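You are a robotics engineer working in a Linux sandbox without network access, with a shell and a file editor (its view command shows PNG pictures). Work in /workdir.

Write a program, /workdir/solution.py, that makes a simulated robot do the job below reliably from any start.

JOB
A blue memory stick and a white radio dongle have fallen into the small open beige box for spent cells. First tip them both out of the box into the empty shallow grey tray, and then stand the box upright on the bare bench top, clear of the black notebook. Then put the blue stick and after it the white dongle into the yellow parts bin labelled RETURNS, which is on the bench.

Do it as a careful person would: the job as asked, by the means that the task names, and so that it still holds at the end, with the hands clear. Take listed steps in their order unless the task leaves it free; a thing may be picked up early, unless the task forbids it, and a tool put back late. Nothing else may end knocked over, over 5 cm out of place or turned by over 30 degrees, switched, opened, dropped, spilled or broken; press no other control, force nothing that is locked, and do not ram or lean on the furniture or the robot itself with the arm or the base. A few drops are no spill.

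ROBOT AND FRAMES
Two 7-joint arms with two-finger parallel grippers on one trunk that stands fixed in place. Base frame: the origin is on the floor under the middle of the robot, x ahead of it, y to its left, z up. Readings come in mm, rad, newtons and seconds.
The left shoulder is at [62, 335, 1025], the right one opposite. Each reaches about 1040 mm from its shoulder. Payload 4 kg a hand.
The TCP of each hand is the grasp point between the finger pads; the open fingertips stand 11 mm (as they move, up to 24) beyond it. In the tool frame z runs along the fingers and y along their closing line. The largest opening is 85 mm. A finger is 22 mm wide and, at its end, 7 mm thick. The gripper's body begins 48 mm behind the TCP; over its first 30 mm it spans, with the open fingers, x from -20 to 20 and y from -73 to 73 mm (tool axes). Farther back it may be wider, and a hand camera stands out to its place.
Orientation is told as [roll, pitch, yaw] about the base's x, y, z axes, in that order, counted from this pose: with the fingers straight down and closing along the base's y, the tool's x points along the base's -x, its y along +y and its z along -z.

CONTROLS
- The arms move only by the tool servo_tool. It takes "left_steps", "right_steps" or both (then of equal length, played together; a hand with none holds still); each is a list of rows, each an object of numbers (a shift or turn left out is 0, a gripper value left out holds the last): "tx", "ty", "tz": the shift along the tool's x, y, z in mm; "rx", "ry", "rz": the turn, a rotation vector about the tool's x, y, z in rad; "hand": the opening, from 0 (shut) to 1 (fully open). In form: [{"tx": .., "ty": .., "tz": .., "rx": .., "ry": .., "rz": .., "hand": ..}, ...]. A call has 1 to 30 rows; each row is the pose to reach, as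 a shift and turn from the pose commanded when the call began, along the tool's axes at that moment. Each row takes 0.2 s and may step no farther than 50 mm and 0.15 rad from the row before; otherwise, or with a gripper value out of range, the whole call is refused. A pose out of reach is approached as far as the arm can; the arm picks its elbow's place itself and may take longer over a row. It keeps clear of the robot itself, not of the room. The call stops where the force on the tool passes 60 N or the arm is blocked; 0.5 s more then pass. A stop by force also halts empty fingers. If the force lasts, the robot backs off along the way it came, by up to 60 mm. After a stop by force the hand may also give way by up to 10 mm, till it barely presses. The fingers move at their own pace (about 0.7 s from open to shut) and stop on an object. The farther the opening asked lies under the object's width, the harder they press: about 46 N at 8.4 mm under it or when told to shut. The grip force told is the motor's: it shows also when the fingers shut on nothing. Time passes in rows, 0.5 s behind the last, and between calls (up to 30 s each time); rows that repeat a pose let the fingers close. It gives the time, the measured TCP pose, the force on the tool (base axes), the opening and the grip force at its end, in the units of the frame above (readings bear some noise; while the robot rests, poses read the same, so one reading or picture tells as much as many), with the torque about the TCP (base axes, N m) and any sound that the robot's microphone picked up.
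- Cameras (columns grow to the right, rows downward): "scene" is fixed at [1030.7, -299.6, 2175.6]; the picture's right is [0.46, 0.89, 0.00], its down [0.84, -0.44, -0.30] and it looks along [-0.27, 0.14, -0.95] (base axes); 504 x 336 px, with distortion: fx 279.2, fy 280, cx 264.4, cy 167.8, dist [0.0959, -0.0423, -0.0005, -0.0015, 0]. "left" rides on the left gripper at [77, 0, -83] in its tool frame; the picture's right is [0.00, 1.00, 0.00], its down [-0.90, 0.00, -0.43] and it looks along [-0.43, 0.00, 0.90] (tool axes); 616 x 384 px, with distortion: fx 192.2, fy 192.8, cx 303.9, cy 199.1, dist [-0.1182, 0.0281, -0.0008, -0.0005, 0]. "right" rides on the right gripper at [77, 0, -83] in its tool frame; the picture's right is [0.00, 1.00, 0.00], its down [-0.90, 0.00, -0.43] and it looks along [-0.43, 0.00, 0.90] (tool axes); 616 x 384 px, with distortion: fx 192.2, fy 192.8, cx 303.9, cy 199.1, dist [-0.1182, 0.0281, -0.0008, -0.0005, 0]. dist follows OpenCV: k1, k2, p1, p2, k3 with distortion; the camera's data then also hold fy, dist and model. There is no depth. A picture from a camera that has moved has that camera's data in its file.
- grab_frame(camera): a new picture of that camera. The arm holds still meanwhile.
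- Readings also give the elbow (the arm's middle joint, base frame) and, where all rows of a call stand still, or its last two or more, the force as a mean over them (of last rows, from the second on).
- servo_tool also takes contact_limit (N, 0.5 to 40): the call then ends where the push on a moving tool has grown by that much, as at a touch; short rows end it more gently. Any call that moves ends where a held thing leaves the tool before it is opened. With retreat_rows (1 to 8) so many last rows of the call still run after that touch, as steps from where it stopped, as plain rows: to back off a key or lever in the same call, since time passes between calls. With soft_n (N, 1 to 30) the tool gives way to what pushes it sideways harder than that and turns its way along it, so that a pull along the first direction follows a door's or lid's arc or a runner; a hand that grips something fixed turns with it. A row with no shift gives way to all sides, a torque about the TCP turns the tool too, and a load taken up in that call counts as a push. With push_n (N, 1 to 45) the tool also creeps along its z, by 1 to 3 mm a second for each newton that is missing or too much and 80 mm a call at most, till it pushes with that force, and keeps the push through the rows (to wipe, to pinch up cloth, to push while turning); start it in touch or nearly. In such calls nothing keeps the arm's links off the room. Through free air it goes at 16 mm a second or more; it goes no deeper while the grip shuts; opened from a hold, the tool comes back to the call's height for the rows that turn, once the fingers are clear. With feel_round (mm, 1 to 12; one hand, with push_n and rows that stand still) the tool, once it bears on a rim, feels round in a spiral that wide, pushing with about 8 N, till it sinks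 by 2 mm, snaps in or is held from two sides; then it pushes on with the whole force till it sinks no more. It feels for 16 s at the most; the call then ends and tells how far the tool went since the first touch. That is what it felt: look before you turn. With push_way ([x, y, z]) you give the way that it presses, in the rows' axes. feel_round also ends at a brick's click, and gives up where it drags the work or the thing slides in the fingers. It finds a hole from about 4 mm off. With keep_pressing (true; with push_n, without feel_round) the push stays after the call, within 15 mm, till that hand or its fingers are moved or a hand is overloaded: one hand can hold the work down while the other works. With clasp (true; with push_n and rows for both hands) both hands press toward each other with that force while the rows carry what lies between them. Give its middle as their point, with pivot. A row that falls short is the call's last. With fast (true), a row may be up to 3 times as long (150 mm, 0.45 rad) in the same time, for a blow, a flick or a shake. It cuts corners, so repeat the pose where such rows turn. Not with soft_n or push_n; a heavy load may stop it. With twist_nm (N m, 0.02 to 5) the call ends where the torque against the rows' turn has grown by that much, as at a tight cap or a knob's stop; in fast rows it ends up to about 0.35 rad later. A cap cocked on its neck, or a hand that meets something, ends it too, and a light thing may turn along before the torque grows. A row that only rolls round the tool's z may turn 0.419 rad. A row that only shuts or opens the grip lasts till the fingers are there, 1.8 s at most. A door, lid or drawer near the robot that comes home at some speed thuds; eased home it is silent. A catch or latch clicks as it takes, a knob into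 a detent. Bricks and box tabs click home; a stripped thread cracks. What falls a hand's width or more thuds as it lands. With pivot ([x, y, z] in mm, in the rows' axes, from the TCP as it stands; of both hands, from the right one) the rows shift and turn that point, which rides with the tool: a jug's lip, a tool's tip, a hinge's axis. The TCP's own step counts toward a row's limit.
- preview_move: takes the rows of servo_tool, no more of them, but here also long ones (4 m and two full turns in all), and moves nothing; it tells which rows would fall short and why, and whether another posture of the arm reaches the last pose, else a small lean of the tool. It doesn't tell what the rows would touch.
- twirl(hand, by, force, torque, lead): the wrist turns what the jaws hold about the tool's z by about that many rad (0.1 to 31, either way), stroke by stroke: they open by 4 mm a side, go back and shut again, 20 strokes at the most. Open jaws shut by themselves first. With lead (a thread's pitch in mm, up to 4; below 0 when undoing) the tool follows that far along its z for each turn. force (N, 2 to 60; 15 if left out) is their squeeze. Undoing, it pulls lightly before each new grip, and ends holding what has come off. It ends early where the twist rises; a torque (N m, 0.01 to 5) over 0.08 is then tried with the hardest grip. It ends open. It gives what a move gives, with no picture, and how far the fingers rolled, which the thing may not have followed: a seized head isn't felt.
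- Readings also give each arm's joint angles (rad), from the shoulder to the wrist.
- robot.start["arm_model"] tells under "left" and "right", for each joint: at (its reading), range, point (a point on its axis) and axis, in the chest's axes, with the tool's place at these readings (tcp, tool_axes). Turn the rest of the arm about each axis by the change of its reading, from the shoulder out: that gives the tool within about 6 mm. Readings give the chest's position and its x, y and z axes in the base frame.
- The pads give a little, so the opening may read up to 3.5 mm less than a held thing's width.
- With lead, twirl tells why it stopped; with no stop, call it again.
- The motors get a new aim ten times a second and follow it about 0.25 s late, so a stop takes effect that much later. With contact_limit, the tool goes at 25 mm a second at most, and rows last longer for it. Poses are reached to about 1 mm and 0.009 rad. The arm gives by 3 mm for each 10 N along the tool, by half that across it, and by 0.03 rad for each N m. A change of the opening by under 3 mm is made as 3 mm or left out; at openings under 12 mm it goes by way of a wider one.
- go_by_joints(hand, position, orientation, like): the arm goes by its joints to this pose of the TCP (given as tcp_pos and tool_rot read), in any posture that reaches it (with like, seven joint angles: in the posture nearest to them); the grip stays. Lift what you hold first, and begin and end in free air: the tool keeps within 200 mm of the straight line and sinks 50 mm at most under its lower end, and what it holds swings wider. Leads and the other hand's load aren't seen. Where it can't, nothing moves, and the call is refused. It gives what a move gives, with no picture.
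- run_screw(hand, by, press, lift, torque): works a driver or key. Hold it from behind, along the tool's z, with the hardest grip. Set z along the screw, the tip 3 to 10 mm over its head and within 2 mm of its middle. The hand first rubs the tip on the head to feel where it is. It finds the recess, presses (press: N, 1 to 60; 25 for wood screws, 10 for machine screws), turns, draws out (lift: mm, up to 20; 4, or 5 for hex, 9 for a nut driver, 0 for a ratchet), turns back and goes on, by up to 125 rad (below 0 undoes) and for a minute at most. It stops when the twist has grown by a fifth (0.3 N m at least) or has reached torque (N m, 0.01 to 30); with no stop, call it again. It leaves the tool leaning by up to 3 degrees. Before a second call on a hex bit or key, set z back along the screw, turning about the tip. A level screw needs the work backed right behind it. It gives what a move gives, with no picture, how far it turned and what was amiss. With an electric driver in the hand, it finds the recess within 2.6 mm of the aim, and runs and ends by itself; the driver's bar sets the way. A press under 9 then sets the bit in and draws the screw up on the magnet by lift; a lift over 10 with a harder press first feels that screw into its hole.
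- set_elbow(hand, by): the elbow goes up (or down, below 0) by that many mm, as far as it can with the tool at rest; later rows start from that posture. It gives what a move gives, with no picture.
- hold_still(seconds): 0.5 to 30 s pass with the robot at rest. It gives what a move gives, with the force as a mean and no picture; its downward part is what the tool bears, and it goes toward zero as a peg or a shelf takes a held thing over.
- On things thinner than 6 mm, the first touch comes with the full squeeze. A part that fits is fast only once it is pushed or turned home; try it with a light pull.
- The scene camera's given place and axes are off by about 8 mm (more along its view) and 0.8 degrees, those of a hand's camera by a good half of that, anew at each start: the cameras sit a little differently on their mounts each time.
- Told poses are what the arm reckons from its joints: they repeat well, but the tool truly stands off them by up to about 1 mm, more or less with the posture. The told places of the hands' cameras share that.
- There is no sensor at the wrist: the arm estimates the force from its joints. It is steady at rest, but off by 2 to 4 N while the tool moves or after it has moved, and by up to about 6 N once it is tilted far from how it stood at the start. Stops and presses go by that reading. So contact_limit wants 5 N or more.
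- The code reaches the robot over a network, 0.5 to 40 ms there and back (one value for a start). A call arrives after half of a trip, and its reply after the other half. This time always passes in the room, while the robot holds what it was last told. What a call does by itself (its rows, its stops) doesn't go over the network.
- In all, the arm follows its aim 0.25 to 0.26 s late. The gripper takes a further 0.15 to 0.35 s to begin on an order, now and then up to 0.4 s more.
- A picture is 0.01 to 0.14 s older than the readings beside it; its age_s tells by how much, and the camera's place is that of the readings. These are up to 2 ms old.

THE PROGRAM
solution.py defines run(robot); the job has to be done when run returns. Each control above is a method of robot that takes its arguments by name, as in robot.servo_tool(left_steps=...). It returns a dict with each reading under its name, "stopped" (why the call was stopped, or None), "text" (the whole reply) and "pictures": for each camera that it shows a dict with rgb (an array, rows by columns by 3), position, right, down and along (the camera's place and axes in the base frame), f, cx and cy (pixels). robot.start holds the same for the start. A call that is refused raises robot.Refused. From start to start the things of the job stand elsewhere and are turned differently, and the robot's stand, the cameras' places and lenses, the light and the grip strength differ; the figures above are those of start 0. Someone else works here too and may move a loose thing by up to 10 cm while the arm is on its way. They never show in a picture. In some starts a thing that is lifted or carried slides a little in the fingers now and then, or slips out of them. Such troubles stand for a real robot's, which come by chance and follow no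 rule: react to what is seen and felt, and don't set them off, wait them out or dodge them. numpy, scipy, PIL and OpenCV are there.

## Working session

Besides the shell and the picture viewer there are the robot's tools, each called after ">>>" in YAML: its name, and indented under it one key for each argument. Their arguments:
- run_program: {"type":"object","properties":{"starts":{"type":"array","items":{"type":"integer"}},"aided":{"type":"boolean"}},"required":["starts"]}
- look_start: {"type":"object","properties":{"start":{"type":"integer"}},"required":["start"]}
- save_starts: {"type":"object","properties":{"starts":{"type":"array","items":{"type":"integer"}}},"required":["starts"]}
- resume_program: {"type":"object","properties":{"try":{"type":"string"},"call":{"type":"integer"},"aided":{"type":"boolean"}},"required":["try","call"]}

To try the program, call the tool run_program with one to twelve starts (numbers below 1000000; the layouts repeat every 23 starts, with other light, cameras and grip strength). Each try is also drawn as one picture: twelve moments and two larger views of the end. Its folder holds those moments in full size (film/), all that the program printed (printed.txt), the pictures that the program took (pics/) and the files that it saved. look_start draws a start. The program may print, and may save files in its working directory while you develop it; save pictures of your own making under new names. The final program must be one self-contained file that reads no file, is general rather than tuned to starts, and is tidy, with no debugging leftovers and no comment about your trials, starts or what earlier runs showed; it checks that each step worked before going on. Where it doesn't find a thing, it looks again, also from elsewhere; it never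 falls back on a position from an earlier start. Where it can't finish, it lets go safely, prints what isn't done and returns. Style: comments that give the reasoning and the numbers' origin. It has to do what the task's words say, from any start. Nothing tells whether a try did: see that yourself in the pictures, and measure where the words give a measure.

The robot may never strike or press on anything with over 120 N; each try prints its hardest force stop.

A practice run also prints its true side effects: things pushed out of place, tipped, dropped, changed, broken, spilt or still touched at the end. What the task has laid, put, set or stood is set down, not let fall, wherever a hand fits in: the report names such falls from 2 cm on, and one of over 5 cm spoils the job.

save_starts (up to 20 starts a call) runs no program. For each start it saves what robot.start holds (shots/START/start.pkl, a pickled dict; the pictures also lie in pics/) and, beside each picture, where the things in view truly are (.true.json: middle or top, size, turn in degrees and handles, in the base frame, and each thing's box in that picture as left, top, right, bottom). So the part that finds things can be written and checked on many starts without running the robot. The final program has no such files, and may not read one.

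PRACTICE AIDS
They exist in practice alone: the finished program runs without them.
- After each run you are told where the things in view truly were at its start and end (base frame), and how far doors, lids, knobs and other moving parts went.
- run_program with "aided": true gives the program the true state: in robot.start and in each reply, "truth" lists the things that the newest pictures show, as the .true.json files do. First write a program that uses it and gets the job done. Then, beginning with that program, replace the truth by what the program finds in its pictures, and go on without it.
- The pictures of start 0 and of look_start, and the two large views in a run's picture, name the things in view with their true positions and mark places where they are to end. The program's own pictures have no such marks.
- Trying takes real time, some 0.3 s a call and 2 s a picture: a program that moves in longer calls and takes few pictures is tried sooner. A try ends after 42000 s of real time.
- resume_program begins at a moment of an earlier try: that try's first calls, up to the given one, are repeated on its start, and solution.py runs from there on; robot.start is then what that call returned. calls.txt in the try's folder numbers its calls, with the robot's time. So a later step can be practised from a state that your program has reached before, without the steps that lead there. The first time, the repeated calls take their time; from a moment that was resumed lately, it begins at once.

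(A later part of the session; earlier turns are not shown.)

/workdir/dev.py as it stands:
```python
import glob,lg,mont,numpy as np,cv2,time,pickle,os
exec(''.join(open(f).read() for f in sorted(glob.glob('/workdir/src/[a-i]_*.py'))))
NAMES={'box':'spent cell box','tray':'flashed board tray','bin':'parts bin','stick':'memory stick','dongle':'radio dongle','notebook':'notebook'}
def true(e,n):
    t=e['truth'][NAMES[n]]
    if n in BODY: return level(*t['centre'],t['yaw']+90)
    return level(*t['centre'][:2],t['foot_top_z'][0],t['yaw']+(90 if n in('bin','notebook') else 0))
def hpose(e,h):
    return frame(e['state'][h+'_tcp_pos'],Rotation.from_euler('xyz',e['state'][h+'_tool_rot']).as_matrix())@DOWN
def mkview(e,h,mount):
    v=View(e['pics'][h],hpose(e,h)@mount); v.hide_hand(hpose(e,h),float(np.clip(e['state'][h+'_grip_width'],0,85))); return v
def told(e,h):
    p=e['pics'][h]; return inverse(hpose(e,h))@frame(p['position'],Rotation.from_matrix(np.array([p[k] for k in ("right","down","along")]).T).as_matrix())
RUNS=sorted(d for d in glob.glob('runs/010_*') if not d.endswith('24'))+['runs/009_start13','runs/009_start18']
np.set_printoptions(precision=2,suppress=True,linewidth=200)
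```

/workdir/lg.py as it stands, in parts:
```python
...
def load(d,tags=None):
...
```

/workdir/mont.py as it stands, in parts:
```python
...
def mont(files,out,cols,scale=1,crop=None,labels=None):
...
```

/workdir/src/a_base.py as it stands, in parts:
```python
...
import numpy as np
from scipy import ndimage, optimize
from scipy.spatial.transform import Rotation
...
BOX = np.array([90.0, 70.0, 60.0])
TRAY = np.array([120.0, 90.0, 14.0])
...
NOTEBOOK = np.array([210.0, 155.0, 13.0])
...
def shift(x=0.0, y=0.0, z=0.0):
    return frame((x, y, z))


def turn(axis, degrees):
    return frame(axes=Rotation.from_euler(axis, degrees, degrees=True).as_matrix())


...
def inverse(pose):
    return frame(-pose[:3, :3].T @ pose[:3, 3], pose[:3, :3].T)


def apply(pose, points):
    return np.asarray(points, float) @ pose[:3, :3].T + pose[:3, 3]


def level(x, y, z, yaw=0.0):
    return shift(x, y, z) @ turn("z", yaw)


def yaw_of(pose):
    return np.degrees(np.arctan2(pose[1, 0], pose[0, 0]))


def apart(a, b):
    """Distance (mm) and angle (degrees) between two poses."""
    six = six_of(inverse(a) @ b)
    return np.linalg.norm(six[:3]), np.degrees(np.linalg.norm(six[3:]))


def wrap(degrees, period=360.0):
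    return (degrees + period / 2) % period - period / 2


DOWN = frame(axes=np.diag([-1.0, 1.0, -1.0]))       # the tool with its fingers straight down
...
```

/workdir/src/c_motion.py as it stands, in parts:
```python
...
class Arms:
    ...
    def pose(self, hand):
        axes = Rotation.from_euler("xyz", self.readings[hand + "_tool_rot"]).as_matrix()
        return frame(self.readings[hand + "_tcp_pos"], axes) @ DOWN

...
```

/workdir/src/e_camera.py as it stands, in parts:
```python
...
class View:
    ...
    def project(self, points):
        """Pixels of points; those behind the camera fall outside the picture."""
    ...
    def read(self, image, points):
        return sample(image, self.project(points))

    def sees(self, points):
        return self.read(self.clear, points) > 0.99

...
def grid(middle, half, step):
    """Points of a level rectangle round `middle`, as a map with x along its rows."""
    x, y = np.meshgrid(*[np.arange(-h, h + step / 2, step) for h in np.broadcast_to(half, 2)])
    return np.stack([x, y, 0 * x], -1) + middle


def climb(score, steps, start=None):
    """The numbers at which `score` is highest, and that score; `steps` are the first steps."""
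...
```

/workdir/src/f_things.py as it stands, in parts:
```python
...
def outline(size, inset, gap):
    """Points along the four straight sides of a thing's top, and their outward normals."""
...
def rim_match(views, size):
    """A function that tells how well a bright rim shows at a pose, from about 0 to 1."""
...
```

```bash
cd /workdir && cat >> src/f_things.py <<'E'


def sharpness(view, points):
    """How finely a view shows level ground at these points: 1 at 300 mm straight below it."""
    offset = view.pose[:3, 3] - points
    return view.sees(points) * 300 * offset[..., 2] / (offset ** 2).sum(-1)


def bench_height(views, middle, half):
    """The height at which the views, redrawn on a level plane, agree best in their fine grain."""
    def agreement(height):
        plane = grid([*middle, height], half, 3.0)
        grain = []
        for view in views:
            drawn = view.read(view.shade, plane)
            fine = cv2.GaussianBlur(drawn, None, 1) - cv2.GaussianBlur(drawn, None, 3)
            grain.append(np.tanh(fine / 0.01) * view.sees(plane))
        return sum((a * b).mean() for a, b in itertools.combinations(grain, 2))
    return max(np.arange(820.0, 1000.0, 3.0), key=agreement)


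def rectangles(views, size, foot, middle, half, count=6):
    """The poses near `middle` at which the views show most of the outline of a thing's top."""
    step = 2.0
    plane = grid([*middle, foot + size[2]], np.add(half, size[0] * 0.6), step)
    field, total = 0, 0.3
    for view in views:
        drawn = cv2.GaussianBlur(view.read(view.shade, plane), None, 0.8)
        rise_y, rise_x = np.gradient(drawn)
        # Squared, a gradient is the same for edges of either sign and for both sides of a line,
        # while those of clutter cancel out. Above 2 % a step, a stronger edge counts no more.
        squared = (rise_x + 1j * rise_y) ** 2
        weight = cv2.erode(sharpness(view, plane), np.ones((5, 5))) ** 2
        field, total = field + weight * squared / (np.abs(squared) + 0.02 ** 2), total + weight
    spectrum = fft.fft2(field / total, [fft.next_fast_len(n) for n in plane.shape[:2]])
    points, normals = outline(size, 1.0, 1.0)
    yaws = np.arange(0, 180, 250 / size[0])
    scores = []
    for yaw in yaws:
        column, row = (apply(turn("z", yaw), points)[:, :2] / step).round().astype(int).T
        pattern = np.zeros(spectrum.shape, np.complex64)
        np.add.at(pattern, (row, column), (apply(turn("z", yaw), normals) @ [1, 1j, 0]) ** 2)
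        score = fft.ifft2(spectrum * fft.fft2(pattern).conj()).real / len(points)
        scores.append(score[:plane.shape[0], :plane.shape[1]].astype(np.float32))
    best, turned = np.max(scores, 0), yaws[np.argmax(scores, 0)]
    best[(np.abs(plane[..., :2] - middle) > half).any(-1)] = 0
    peaks = np.argwhere((best == ndimage.maximum_filter(best, 9)) & (best > 0))
    return [(level(*plane[r, c, :2], foot, turned[r, c]), best[r, c])
            for r, c in sorted(peaks, key=lambda peak: -best[tuple(peak)])[:count]]
E
sed -i 's/from scipy import ndimage, optimize/from scipy import fft, ndimage, optimize/' src/a_base.py
cat > /tmp/rt.py <<'E'
from dev import *
M=pickle.load(open('mounts.pkl','rb'))
for d in RUNS:
    L=lg.load(d,tags=['survey'])
    E=[(e,h) for e in L if e['tag']=='survey' for h in e['pics'] if h!='scene']
    V=[mkview(e,h,M[d,h]) for e,h in E]; e=E[-1][0]
    t=time.time(); z=bench_height(V,(520,50),(150,350)); o=f'{d[-2:]} z {z} {time.time()-t:.1f}s'
    for n,size,foot in (('tray',TRAY,z),('box',BOX,z+13),('notebook',NOTEBOOK,z)):
        t=time.time(); C=rectangles(V,size,foot,np.array([540,50.]),np.array([230,500.])); T=true(e,n)
        k=int(np.argmin([apart(c,T)[0] for c,s in C])); c=C[k][0]
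        o+=f' | {n} #{k} {np.array([s for c,s in C[:2]])} {(c-T)[:2,3].round()} {wrap(yaw_of(c)-yaw_of(T),180):.0f} {time.time()-t:.1f}s'
    print(o)
E
python3 - < /tmp/rt.py
```

```text
23 z 910.0 1.9s | tray #0 [0.68 0.57] [-1. -2.] 1 1.1s | box #0 [0.87 0.44] [0. 0.] 0 0.7s | notebook #0 [0.4 0.4] [-2. -8.] 0 2.0s
25 z 913.0 1.3s | tray #0 [0.7  0.52] [-2.  0.] -0 0.9s | box #0 [0.85 0.47] [ 0. -2.] 0 0.6s | notebook #1 [0.44 0.42] [0. 0.] 0 2.0s
26 z 913.0 1.3s | tray #0 [0.58 0.55] [ 0. -1.] -1 0.8s | box #0 [0.74 0.62] [4. 2.] 0 0.6s | notebook #3 [0.55 0.42] [0. 0.] 0 2.6s
27 z 910.0 1.4s | tray #0 [0.7  0.64] [ 2. -1.] -1 0.8s | box #0 [0.88 0.48] [ 2. -2.] 0 0.6s | notebook #1 [0.55 0.43] [0. 0.] 0 2.0s
28 z 910.0 1.4s | tray #0 [0.67 0.51] [ 0. -1.] -1 0.8s | box #0 [0.85 0.61] [ 2. -2.] 0 0.6s | notebook #2 [0.39 0.38] [-48.   0.] -1 2.0s
29 z 913.0 1.4s | tray #0 [0.62 0.59] [0. 2.] 3 0.8s | box #0 [0.78 0.63] [ 0. -2.] 0 0.6s | notebook #0 [0.41 0.4 ] [-50.   0.] 0 2.0s
30 z 913.0 1.4s | tray #0 [0.74 0.59] [1. 0.] 0 0.9s | box #0 [0.81 0.62] [0. 2.] 0 0.6s | notebook #2 [0.55 0.44] [0. 0.] 0 2.3s
31 z 910.0 1.3s | tray #0 [0.66 0.56] [-1. -1.] 0 1.0s | box #0 [0.8  0.64] [ 2. -2.] 0 0.6s | notebook #5 [0.44 0.42] [0. 0.] 0 2.3s
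32 z 913.0 1.4s | tray #0 [0.67 0.57] [ 2. -2.] 0 0.8s | box #0 [0.82 0.6 ] [ 0. -2.] 0 0.6s | notebook #5 [0.46 0.45] [0. 0.] 0 2.0s
33 z 907.0 1.3s | tray #0 [0.68 0.64] [ 3. -1.] 2 0.8s | box #0 [0.89 0.53] [ 2. -2.] 0 0.6s | notebook #3 [0.49 0.38] [-50.   0.] 0 2.1s
34 z 916.0 1.3s | tray #0 [0.7  0.54] [ 0. -1.] 1 0.8s | box #0 [0.74 0.58] [0. 0.] 0 0.6s | notebook #5 [0.49 0.47] [-50.   0.] 0 2.0s
13 z 913.0 1.3s | tray #1 [0.59 0.58] [1. 0.] -2 0.8s | box #0 [0.73 0.6 ] [-2. -2.] 0 0.6s | notebook #4 [0.46 0.42] [ 0. -6.] 0 2.2s
18 z 913.0 1.3s | tray #0 [0.61 0.58] [-1.  2.] -1 0.8s | box #0 [0.86 0.66] [ 0. -4.] 0 0.5s | notebook #0 [0.43 0.41] [-50.  -2.] 0 2.1s
```

```bash
cd /workdir && python3 - <<'E'
from dev import *
M=pickle.load(open('mounts.pkl','rb')); ims=[]
for d in [RUNS[k] for k in (0,2,5,10)]:
    L=lg.load(d,tags=['survey','box'])
    E=[(e,h) for e in L if e['tag'] in('survey',) for h in e['pics'] if h=='left']
    V=[mkview(e,h,M[d,h]) for e,h in E]; e=E[-1][0]; T=true(e,'notebook')
    P=grid([T[0,3],T[1,3]+40,923],(200,330),1.4)
    A=np.array([np.where(v.sees(P)[...,None],v.read(v.rgb,P),np.nan) for v in V])
    import warnings; warnings.simplefilter('ignore')
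    ims.append(np.nan_to_num(np.nanmin(A,0)*2).clip(0,255).astype(np.uint8)[::-1,:,::-1].copy())
    S=[]
    for v in V:
        s=v.read(v.shade,P); g=np.hypot(*np.gradient(cv2.GaussianBlur(s,None,1.2))); S.append(np.where(cv2.erode(v.sees(P).astype(np.uint8),np.ones((9,9)))>0,g,np.nan))
    ims.append(cv2.cvtColor(np.nan_to_num(np.nanmedian(S,0)*5000).clip(0,255).astype(np.uint8)[::-1].copy(),cv2.COLOR_GRAY2BGR))
mont.mont(ims[::2]+ims[1::2],'m1.png',4,scale=1.3)
E
```

```text
(no output)
```

View /workdir/m1.png

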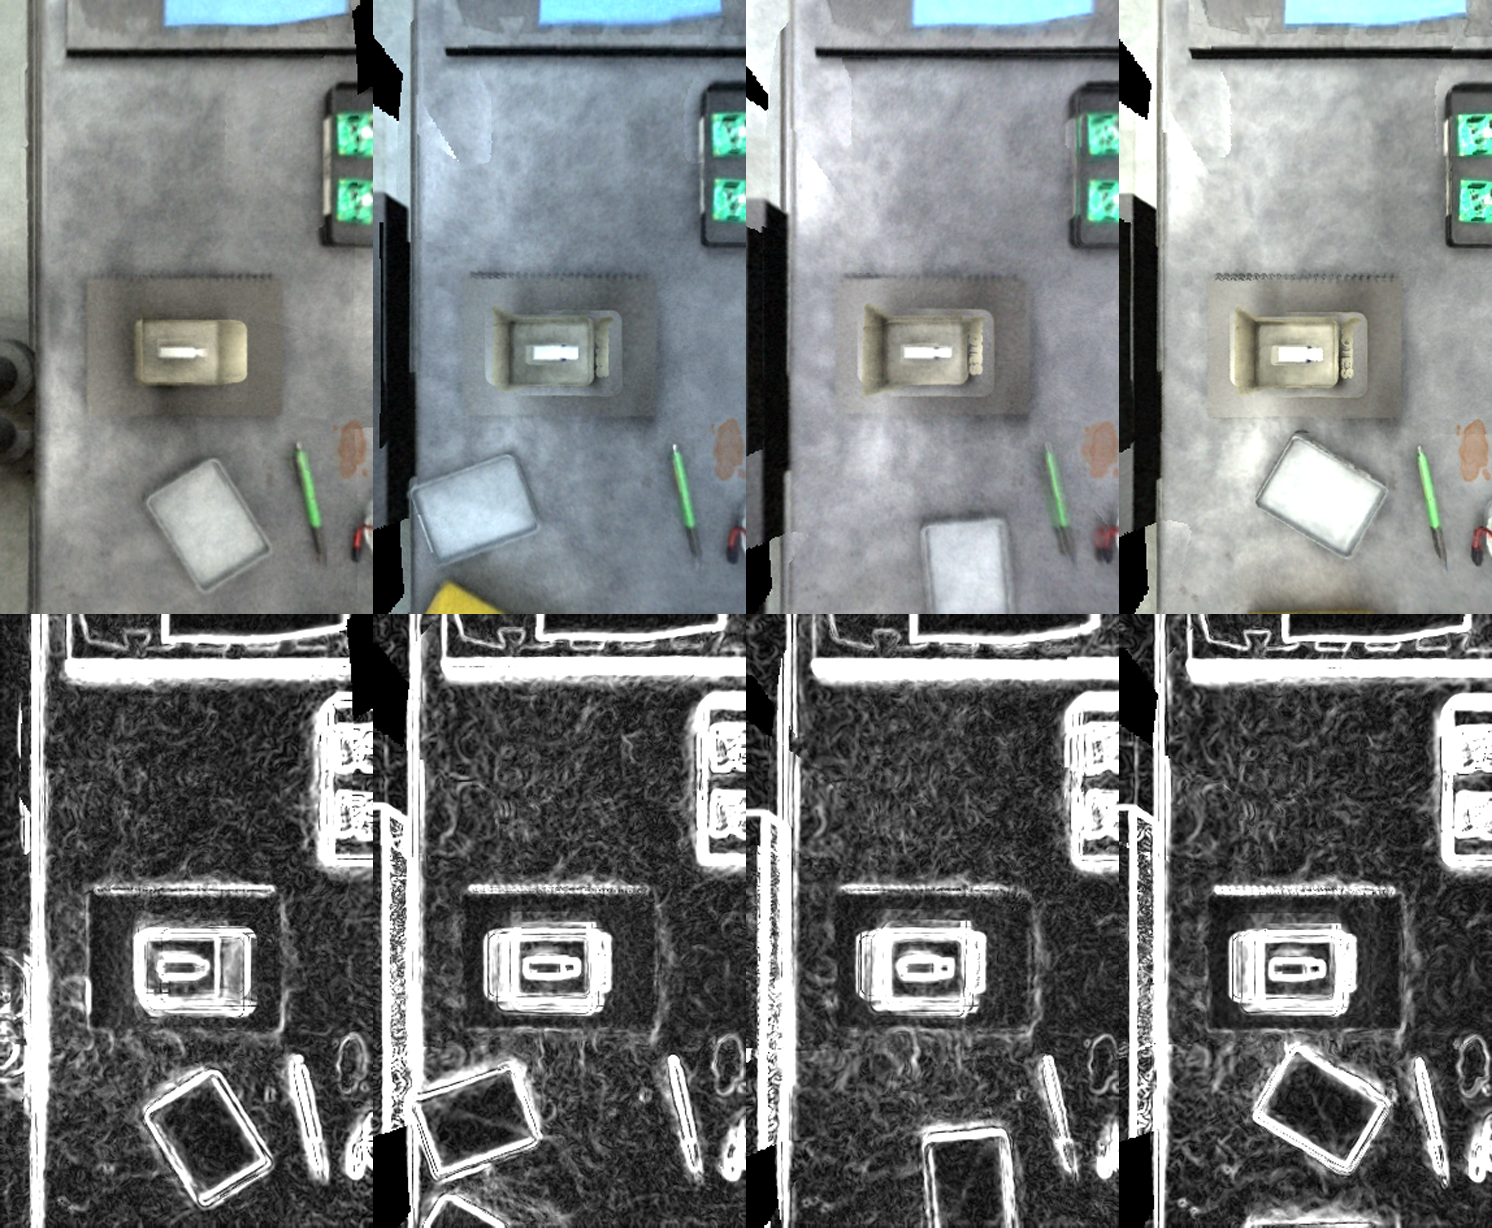

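```bash
cd /workdir && cat > /tmp/rt.py <<'E'
from dev import *
M=pickle.load(open('mounts.pkl','rb'))
def refine(V,size,pose):
    f=rim_match(V,size); mv=lambda x:pose@level(*x[:3],x[3])
    st=max([np.array([0,0,z,0.]) for z in range(-6,7,2)],key=lambda x:f(mv(x)))
    x,s=climb(lambda x:f(mv(x)),[1.5,1.5,1.5,1.5],st); return mv(x),s
def colour(V,P):
    A=np.concatenate([v.read(v.rgb,P)[v.sees(P)] for v in V]); return np.median(A,0) if len(A) else np.ones(3)
for d in RUNS:
    L=lg.load(d,tags=['survey'])
    E=[(e,h) for e in L if e['tag']=='survey' for h in e['pics'] if h!='scene']
    V=[mkview(e,h,M[d,h]) for e,h in E]; e=E[-1][0]; z=912
    bench=colour(V,grid([520,50,z],(150,350),10).reshape(-1,3))
    o=f'{d[-2:]}'
    for n,size,foot in (('tray',TRAY,z),('box',BOX,z+13)):
        C=rectangles(V,size,foot,np.array([540,50.]),np.array([230,500.]),4); T=true(e,n)
        R=[(*refine(V,size,c),s) for c,s in C]; R.sort(key=lambda r:-r[1])
        o+=f'\n  {n} err {(R[0][0]-T)[:3,3]} {wrap(yaw_of(R[0][0])-yaw_of(T),180):.1f}'
        for p,s,s0 in R[:3]:
            P=apply(p,grid([0,0,4],(45,30),5).reshape(-1,3)) if n=='tray' else apply(p,outline(size,1.2,3)[0])
            c=np.log(colour(V,P)/bench); o+=f' | {s:.2f} {s0:.2f} {np.array([c.mean(),c[0]-c[2],c[1]-c[2]])}'
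    B=true(e,'box'); C=rectangles(V,NOTEBOOK,z,B[:2,3],np.array([80,80.]),12); T=true(e,'notebook')
    W=[cv2.merge([cv2.GaussianBlur(np.log(v.rgb[...,0]+8)-np.log(v.rgb[...,2]+8),None,2),v.clear]) for v in V]
    def warm(p):
        pts,nn=outline(NOTEBOOK,0,5); a=np.array([v.read(w,apply(p,[pts-8*nn,pts+8*nn])) for v,w in zip(V,W)]); w=a[...,1].min(1)
        return (np.tanh((a[:,0,:,0]-a[:,1,:,0])/0.03)*w).sum()/w.sum()
    R=sorted([(warm(c),s,c) for c,s in C],key=lambda r:-r[0]-r[1])
    o+='\n  nb '+' | '.join(f'{w:.2f} {s:.2f} {(c-T)[:2,3].round()} {wrap(yaw_of(c),180):.0f}' for w,s,c in R[:3])
    print(o)
E
python3 - < /tmp/rt.py
```

```text
23
  tray err [-0.01  0.3   1.04] -0.2 | 0.35 0.67 [ 0.35 -0.1  -0.07] | 0.11 0.58 [0.05 0.08 0.06] | 0.11 0.46 [0.08 0.09 0.06]
  box err [-1.22  0.08 -0.98] 0.4 | 0.67 0.88 [0.52 0.07 0.04] | 0.14 0.43 [-0.26 -0.21 -0.04] | 0.11 0.44 [0.38 1.17 0.96]
  nb 0.79 0.42 [-2. -8.] 0 | 0.68 0.28 [26. 18.] 89 | 0.52 0.33 [ 26. -28.] -90
25
  tray err [-0.51  0.44  0.56] -0.4 | 0.41 0.70 [ 0.25 -0.15 -0.11] | 0.16 0.47 [-0.15 -0.39  0.1 ] | 0.13 0.52 [-0.05  0.03  0.02]
  box err [-0.92  0.29 -1.19] -0.1 | 0.73 0.87 [ 0.59 -0.01 -0.02] | 0.22 0.47 [-0.47 -0.19 -0.1 ] | 0.15 0.46 [-0.37 -0.24 -0.09]
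  nb 0.66 0.43 [0. 0.] 0 | 0.43 0.31 [ 26. -26.] 89 | 0.49 0.24 [28. 18.] 89
26
  tray err [0.9  0.82 1.62] -0.8 | 0.29 0.61 [ 0.33 -0.12 -0.1 ] | 0.19 0.55 [0.01 0.03 0.01] | 0.15 0.49 [-0.28 -0.27  0.02]
  box err [186.56 121.21  -4.24] -0.1 | 0.16 0.58 [-0.38 -0.21 -0.06] | 0.09 0.63 [ 0.3   0.01 -0.02] | 0.08 0.75 [ 0.25 -0.02 -0.03]
  nb 0.60 0.36 [0. 0.] 0 | 0.17 0.43 [-48.   0.] 0 | 0.21 0.31 [-48.  22.] -0
27
  tray err [0.21 0.25 1.28] -0.2 | 0.44 0.70 [ 0.23 -0.37 -0.31] | 0.16 0.62 [-0.15 -0.19 -0.18] | 0.10 0.45 [0.25 0.78 0.63]
  box err [-0.35 -0.28 -0.27] 0.5 | 0.83 0.85 [ 0.55 -0.25 -0.21] | 0.18 0.43 [-0.45 -0.42 -0.31] | 0.13 0.45 [-0.48 -0.45 -0.31]
  nb 0.59 0.42 [0. 0.] 0 | 0.51 0.24 [26. 58.] 89 | 0.45 0.28 [ 26. -28.] 89
28
  tray err [-0.74  0.37  1.26] -0.3 | 0.30 0.65 [ 0.31 -0.06 -0.03] | 0.20 0.50 [0.   0.11 0.09] | 0.06 0.47 [ 0.89 -0.01  0.  ]
  box err [-0.28 -0.56 -0.75] -0.1 | 0.59 0.83 [0.57 0.11 0.09] | 0.15 0.48 [-0.42 -0.11 -0.01] | 0.14 0.45 [ 0.03 -0.02 -0.02]
  nb 0.61 0.31 [2. 0.] 0 | 0.38 0.22 [56. -8.] 1 | 0.35 0.23 [ 28. -26.] 88
29
  tray err [0.32 1.27 2.25] 0.6 | 0.19 0.64 [ 0.29 -0.09 -0.06] | 0.18 0.52 [0.04 0.08 0.05] | 0.08 0.53 [ 0.73 -0.05 -0.03]
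  box err [-0.11 -0.11  0.51] -0.1 | 0.67 0.79 [0.47 0.05 0.03] | 0.16 0.55 [-0.4  -0.1  -0.07] | 0.10 0.63 [ 0.54 -0.06 -0.04]
  nb 0.59 0.32 [-2.  0.] -0 | 0.22 0.41 [-50.   0.] 0 | 0.32 0.23 [ 28. -28.] 89
30
  tray err [-0.17  0.43  1.82] -0.1 | 0.38 0.75 [ 0.37 -0.13 -0.09] | 0.19 0.58 [0.08 0.02 0.02] | 0.10 0.61 [0.17 0.02 0.02]
  box err [-0.7  -0.3   0.15] -0.0 | 0.89 0.81 [ 0.63 -0.01 -0.01] | 0.21 0.48 [-0.57 -0.19 -0.12] | 0.15 0.45 [-0.39 -0.24 -0.09]
  nb 0.59 0.41 [0. 0.] 0 | 0.16 0.44 [-48.   0.] 0 | 0.36 0.22 [ 28. -28.] -90
31
  tray err [-0.24 -0.03 -0.07] 0.0 | 0.27 0.61 [ 0.35 -0.03 -0.01] | 0.21 0.55 [0.03 0.12 0.09] | 0.12 0.52 [-0.17 -0.21  0.18]
  box err [-0.56  0.43 -0.58] 0.2 | 0.75 0.82 [0.57 0.1  0.08] | 0.17 0.64 [0.73 0.   0.01] | 0.17 0.57 [-0.31 -0.05 -0.04]
  nb 0.62 0.36 [0. 0.] 0 | 0.17 0.42 [-48.   0.] 1 | 0.25 0.30 [-50.  26.] 1
32
  tray err [292.06 432.64  -4.3 ] -62.2 | 0.25 0.52 [-0.24 -0.15  0.12] | 0.24 0.69 [ 0.4  -0.06 -0.02] | 0.17 0.53 [-0.18 -0.16  0.16]
  box err [-0.44  0.41 -1.27] -0.3 | 0.76 0.83 [0.58 0.09 0.08] | 0.18 0.58 [-0.38 -0.07  0.03] | 0.15 0.58 [-0.32 -0.12  0.02]
  nb 0.67 0.37 [0. 0.] -0 | 0.48 0.25 [-26. -34.] 89 | 0.20 0.44 [-48.   2.] 0
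33
  tray err [-0.23  0.51  0.21] 0.1 | 0.35 0.59 [ 0.27 -0.32 -0.28] | 0.14 0.59 [-0.17 -0.13 -0.14] | 0.13 0.48 [-0.23 -0.15 -0.16]
  box err [-0.42  0.32 -1.78] 0.6 | 0.78 0.88 [ 0.49 -0.18 -0.18] | 0.15 0.41 [-0.34 -0.36 -0.25] | 0.08 0.51 [ 0.52 -0.15 -0.11]
  nb 0.59 0.38 [0. 0.] 0 | 0.51 0.25 [28. 16.] -90 | 0.47 0.23 [28. 60.] -90
34
  tray err [-0.96  0.31  4.24] 0.4 | 0.34 0.77 [ 0.27 -0.17 -0.13] | 0.20 0.55 [-0.39 -0.29 -0.05] | 0.16 0.53 [ 0.02 -0.01 -0.01]
  box err [ 5.4  -1.35 -5.33] -0.1 | 0.25 0.75 [ 0.12 -0.01 -0.01] | 0.15 0.45 [-0.33 -0.3  -0.19] | 0.13 0.60 [0.34 0.47 0.36]
  nb 0.69 0.36 [0. 0.] 0 | 0.29 0.40 [-52.  -2.] 1 | 0.40 0.25 [28.  0.] 1
13
  tray err [-0.77  1.54  0.85] -0.1 | 0.32 0.62 [0.34 0.   0.01] | 0.10 0.58 [0.94 0.04 0.04] | 0.09 0.52 [0.9  0.06 0.06]
  box err [-1.07  1.01 -1.1 ] 0.1 | 0.77 0.74 [0.61 0.14 0.1 ] | 0.24 0.49 [-0.21 -0.12  0.01] | 0.19 0.62 [0.89 0.05 0.06]
  nb 0.78 0.37 [-2. -6.] 0 | 0.48 0.25 [-26. -34.] 89 | 0.43 0.25 [26. -6.] 0
18
  tray err [0.46 1.2  2.28] -0.6 | 0.20 0.63 [ 0.33 -0.04 -0.03] | 0.12 0.58 [-0.02  0.12  0.08] | 0.10 0.52 [ 0.89 -0.01 -0.01]
  box err [-0.35 -0.25 -0.73] -0.0 | 0.73 0.85 [0.57 0.08 0.06] | 0.25 0.48 [-0.39 -0.09 -0.04] | 0.08 0.48 [-0.15 -0.07 -0.06]
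  nb 0.56 0.35 [-2.  0.] 0 | 0.23 0.43 [-50.  -2.] 1 | 0.42 0.20 [28. 22.] 88
```

```bash
cd /workdir && python3 - <<'E'
from dev import *
M=pickle.load(open('mounts.pkl','rb')); ims=[]; lab=[]
H=inverse(shift(-14,0,38)@turn('y',-50)@DOWN)
for d,ks in (('runs/010_start25',(0,3,5,7)),('runs/010_start32',(0,3,5,7)),('runs/010_start30',(0,3,5,6))):
    L=lg.load(d,tags=['held','boxpre']); E=[e for e in L if e['tag']=='held']; E0=[e for e in L if e['tag']=='boxpre'][0]
    for k in ks[1:] if 0 else ks:
        e=E[min(k,len(E)-1)] if k else E0; v=mkview(e,'left',M[d,'left']); im=np.ascontiguousarray((v.rgb[...,::-1]*1.4).clip(0,255).astype(np.uint8))
        r=apply(inverse(hpose(e,'left')),e['truth'][NAMES['box']]['centre'])-apply(H,[0,0,30])
        for u in v.project(apply(hpose(e,'left')@H if k else true(e,'box'),outline(BOX,1.2,8)[0])): cv2.circle(im,tuple(u.round().astype(int)),1,(0,0,255),-1)
        ims.append(im[:,60:550]); lab.append(f'{d[-2:]} {k} {r.round()}')
mont.mont(ims,'m1.png',4,labels=lab)
E
```

```text
(no output)
```

View /workdir/m1.png

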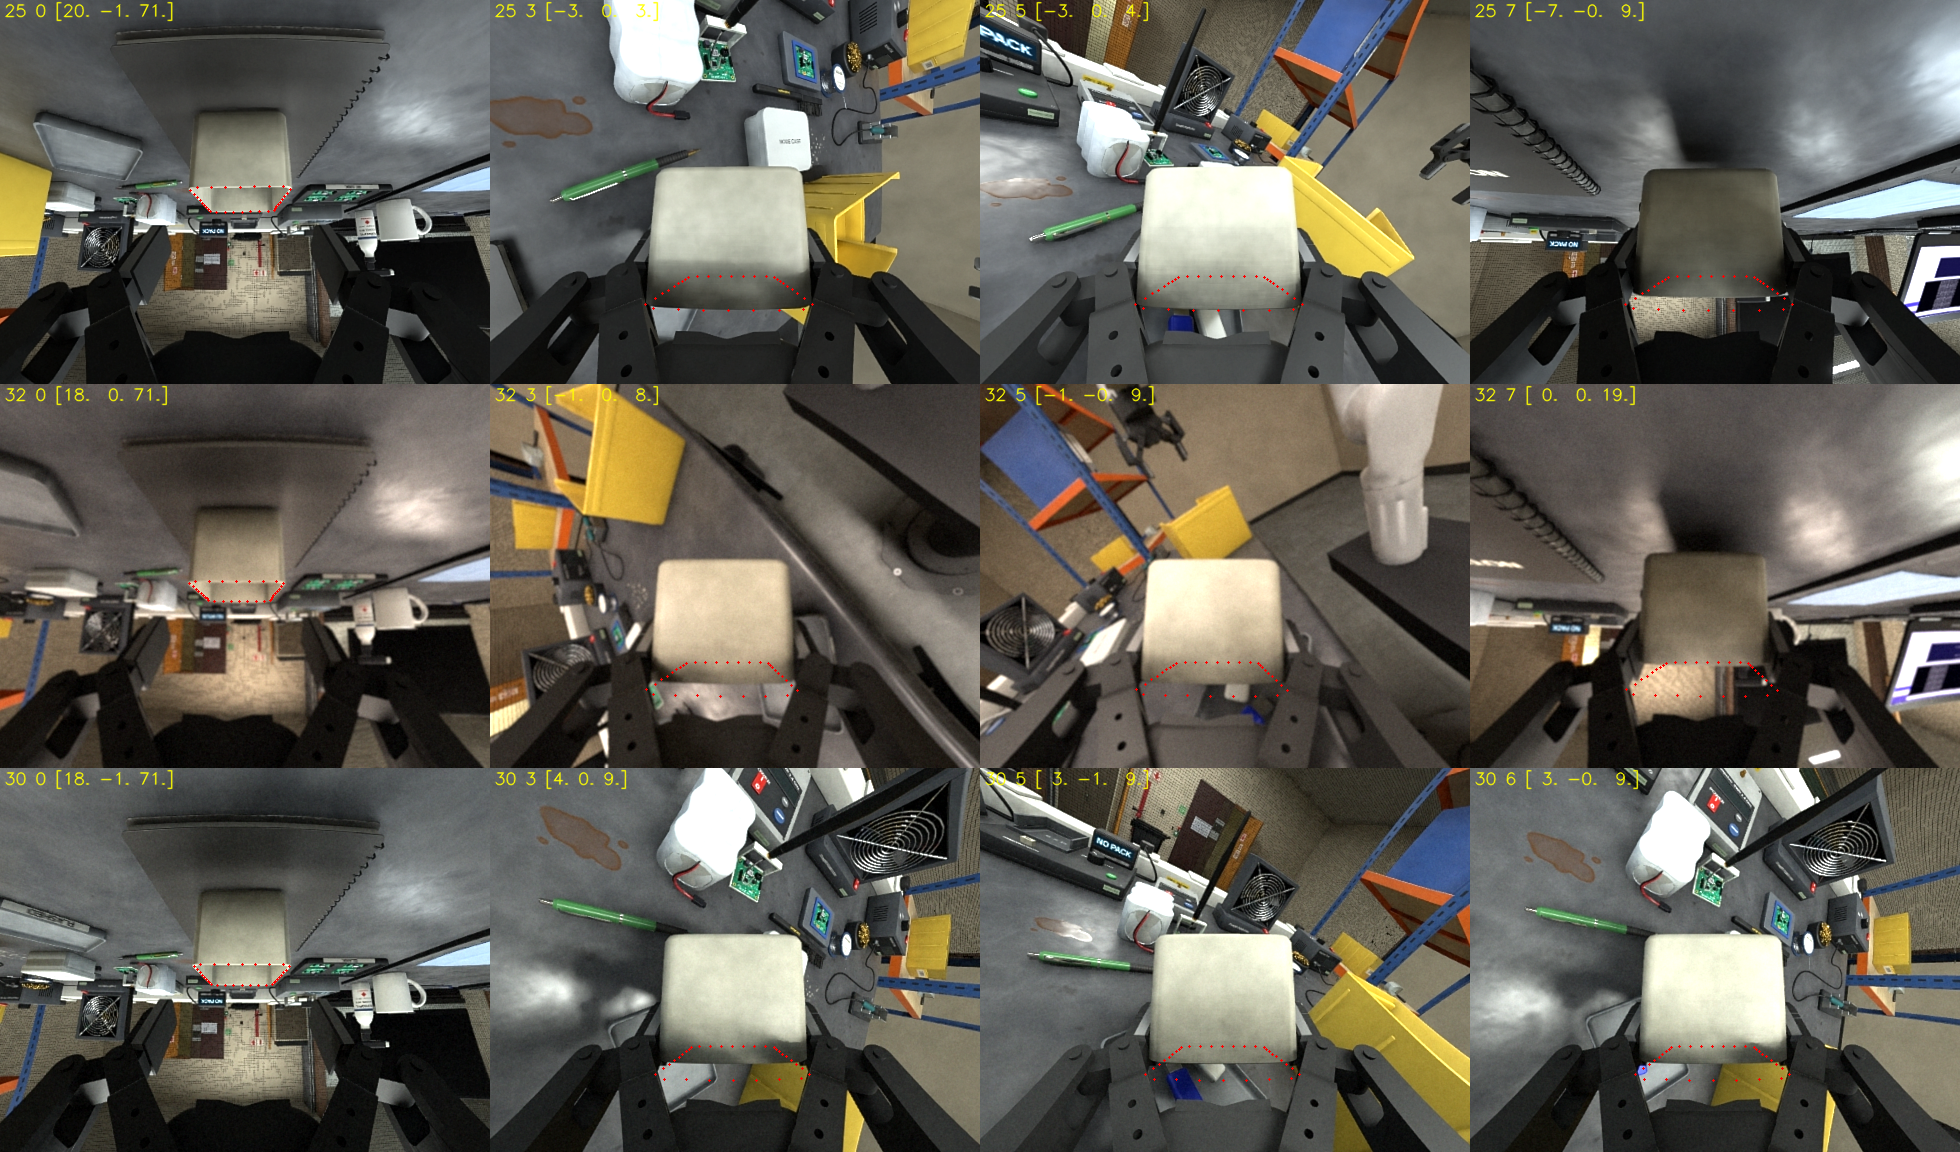

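```bash
cd /workdir && python3 - <<'E'
from dev import *
M=pickle.load(open('mounts.pkl','rb'))
x,y,z=np.meshgrid(np.arange(-135,135,1.5),np.arange(-90,90,1.5),np.arange(-6,140,1.5),indexing='ij'); P=np.stack([x,y,z],-1)
no=np.zeros(x.shape); n=0; ims=[]
for d in RUNS:
    L=lg.load(d,tags=['survey','bin'])
    for e in L:
        if e['tag'] in('survey','bin') and 'right' in e['pics']:
            v=mkview(e,'right',M[d,'right']); r,g,b=cv2.GaussianBlur(v.rgb,None,0.8).transpose(2,0,1)
            yel=(np.minimum(r,g)-b)/(np.maximum(r,g)+20)
            if e['tag']=='bin' and len(ims)<8: ims.append(np.hstack([v.rgb[...,::-1],np.dstack([yel.clip(0,1)*400]*3)]).clip(0,255).astype(np.uint8))
            m=ndimage.binary_fill_holes(yel>0.25)|(v.clear<1)
            no+=v.read((~m).astype(np.float32),apply(true(e,'bin'),P)); n+=1
print(n); ins=no<2.5
for zz in (0,3,10,30,55,62,70,90,110,120,123,126):
    k=int(round((zz+6)/1.5)); s=ins[:,:,k]
    if s.any(): print(zz,'x',x[:,0,0][s[:,60]][[0,-1]] if s[:,60].any() else '','y',y[0,:,0][s[100]][[0,-1]] if s[100].any() else '')
a=[(255-no[:,60,::-1].T*25).clip(0,255),(255-no[100,:,::-1].T*25).clip(0,255),(255-no[:,:,30].T*25).clip(0,255),(255-no[:,:,83].T*25).clip(0,255)]
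mont.mont([cv2.cvtColor(i.astype(np.uint8),8) for i in a],'m2.png',4,scale=2.5)
mont.mont(ims[:6:2]+[cv2.imread('m2.png')[:,:1232]],'m1.png',2,scale=0.8)
E
```

```text
68
0 x [-114.   112.5] y [-70.5  72. ]
3 x [-114.  114.] y [-72.  72.]
10 x [-115.5  115.5] y [-73.5  73.5]
30 x [-120.   118.5] y [-76.5  76.5]
55 x [-118.5  121.5] y [-78.  78.]
62 x [-118.5  121.5] y [-78.  78.]
70 x [-114.   121.5] y [-78.  78.]
90 x [-88.5 123. ] y [-76.5  78. ]
110 x [-72.  121.5] y [-76.5  76.5]
120 x [-60.  118.5] y [-75.  75.]
123 x [-57. 117.] y [-73.5  75. ]
126 x [-54.  115.5] y [-72.   73.5]
```

View /workdir/m1.png

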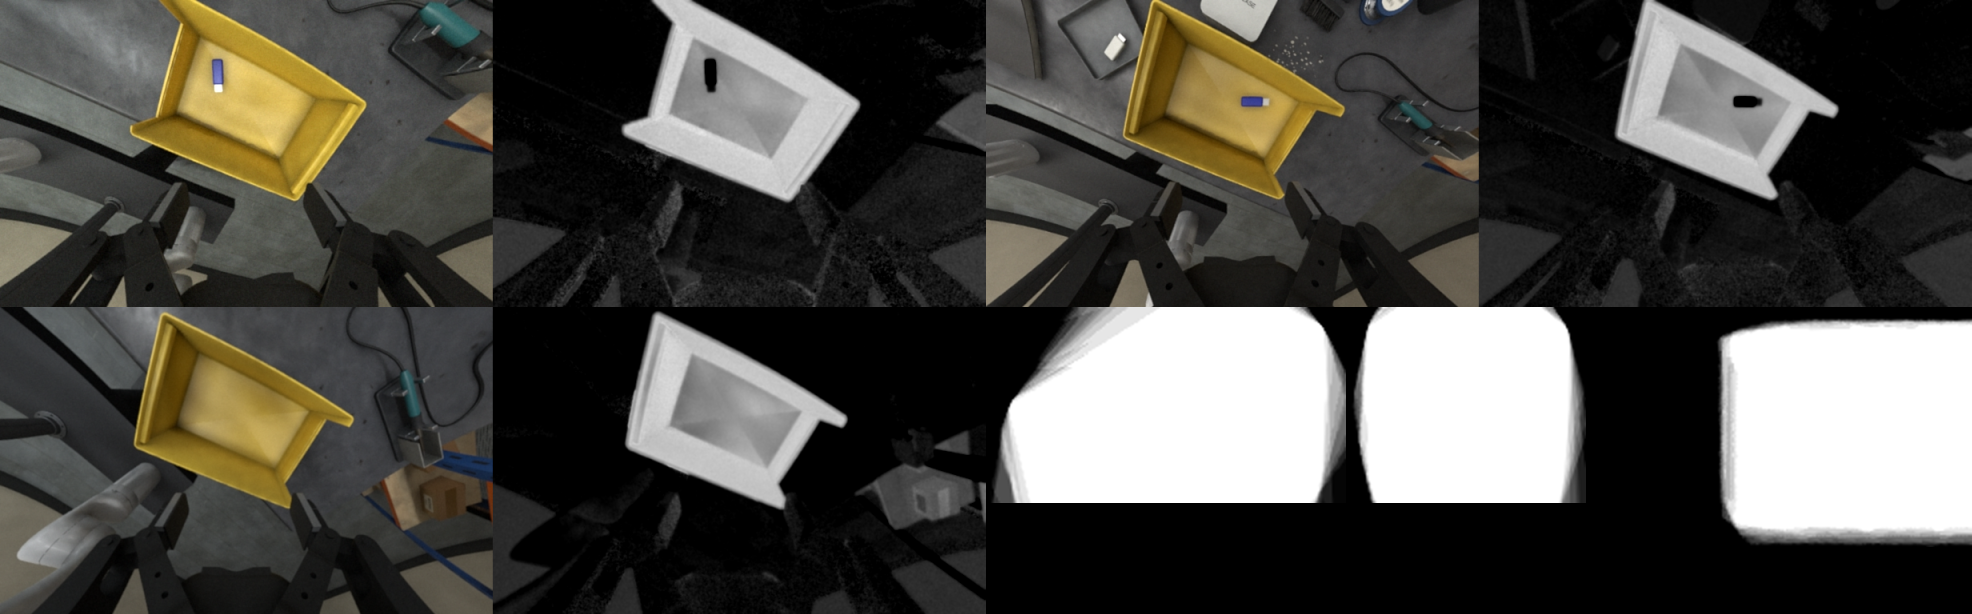

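```bash
cd /workdir && python3 - <<'E'
from dev import *
M=pickle.load(open('mounts.pkl','rb')); D=[]
for d in RUNS[::2]:
    L=lg.load(d,tags=['survey','bin'])
    for e in L:
        if e['tag'] in('survey','bin') and 'right' in e['pics']:
            v=mkview(e,'right',M[d,'right']); r,g,b=cv2.GaussianBlur(v.rgb,None,0.8).transpose(2,0,1)
            yel=(np.minimum(r,g)-b)/(np.maximum(r,g)+20)
            m=(np.where(ndimage.binary_fill_holes(yel>0.33),1,-1)*v.clear).astype(np.float32); v.rgb=v.shade=None
            D.append((v,m,true(e,'bin')))
def faces(p):
    xb,yb,xt,yt,xf,zf,xs,zt=p; yf=yb+(yt-yb)*zf/zt
    S=np.array([[-xb,yb,0],[xb,yb,0],[xt,yt,zt],[xs,yt,zt],[-xf,yf,zf]]); R=S*[1,-1,1]
    F=[S,R]+[np.array([S[i],S[j],R[j],R[i]]) for i,j in ((0,1),(1,2),(4,0))]
    return [np.concatenate(np.linspace(f,np.roll(f,-1,0),8,endpoint=False).transpose(1,0,2)) for f in F]
def sc(p):
    F=faces(p); t=0
    for v,m,T in D:
        im=np.zeros(m.shape,np.uint8)
        for f in F: cv2.fillPoly(im,[(v.project(apply(T,f))*16).round().astype(np.int32)],1,cv2.LINE_8,4)
        t+=cv2.sumElems(m*im)[0]
    return t/sum((m>0).sum() for v,m,T in D)
p,s=climb(sc,[2]*8,np.array([114,71,117,75,117,65,-65,125.])); print(p,s)
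E
```

```text
[ 111.76   70.81  115.98   74.11  116.93   68.58 -112.99  125.72] 0.9482473385721489
```

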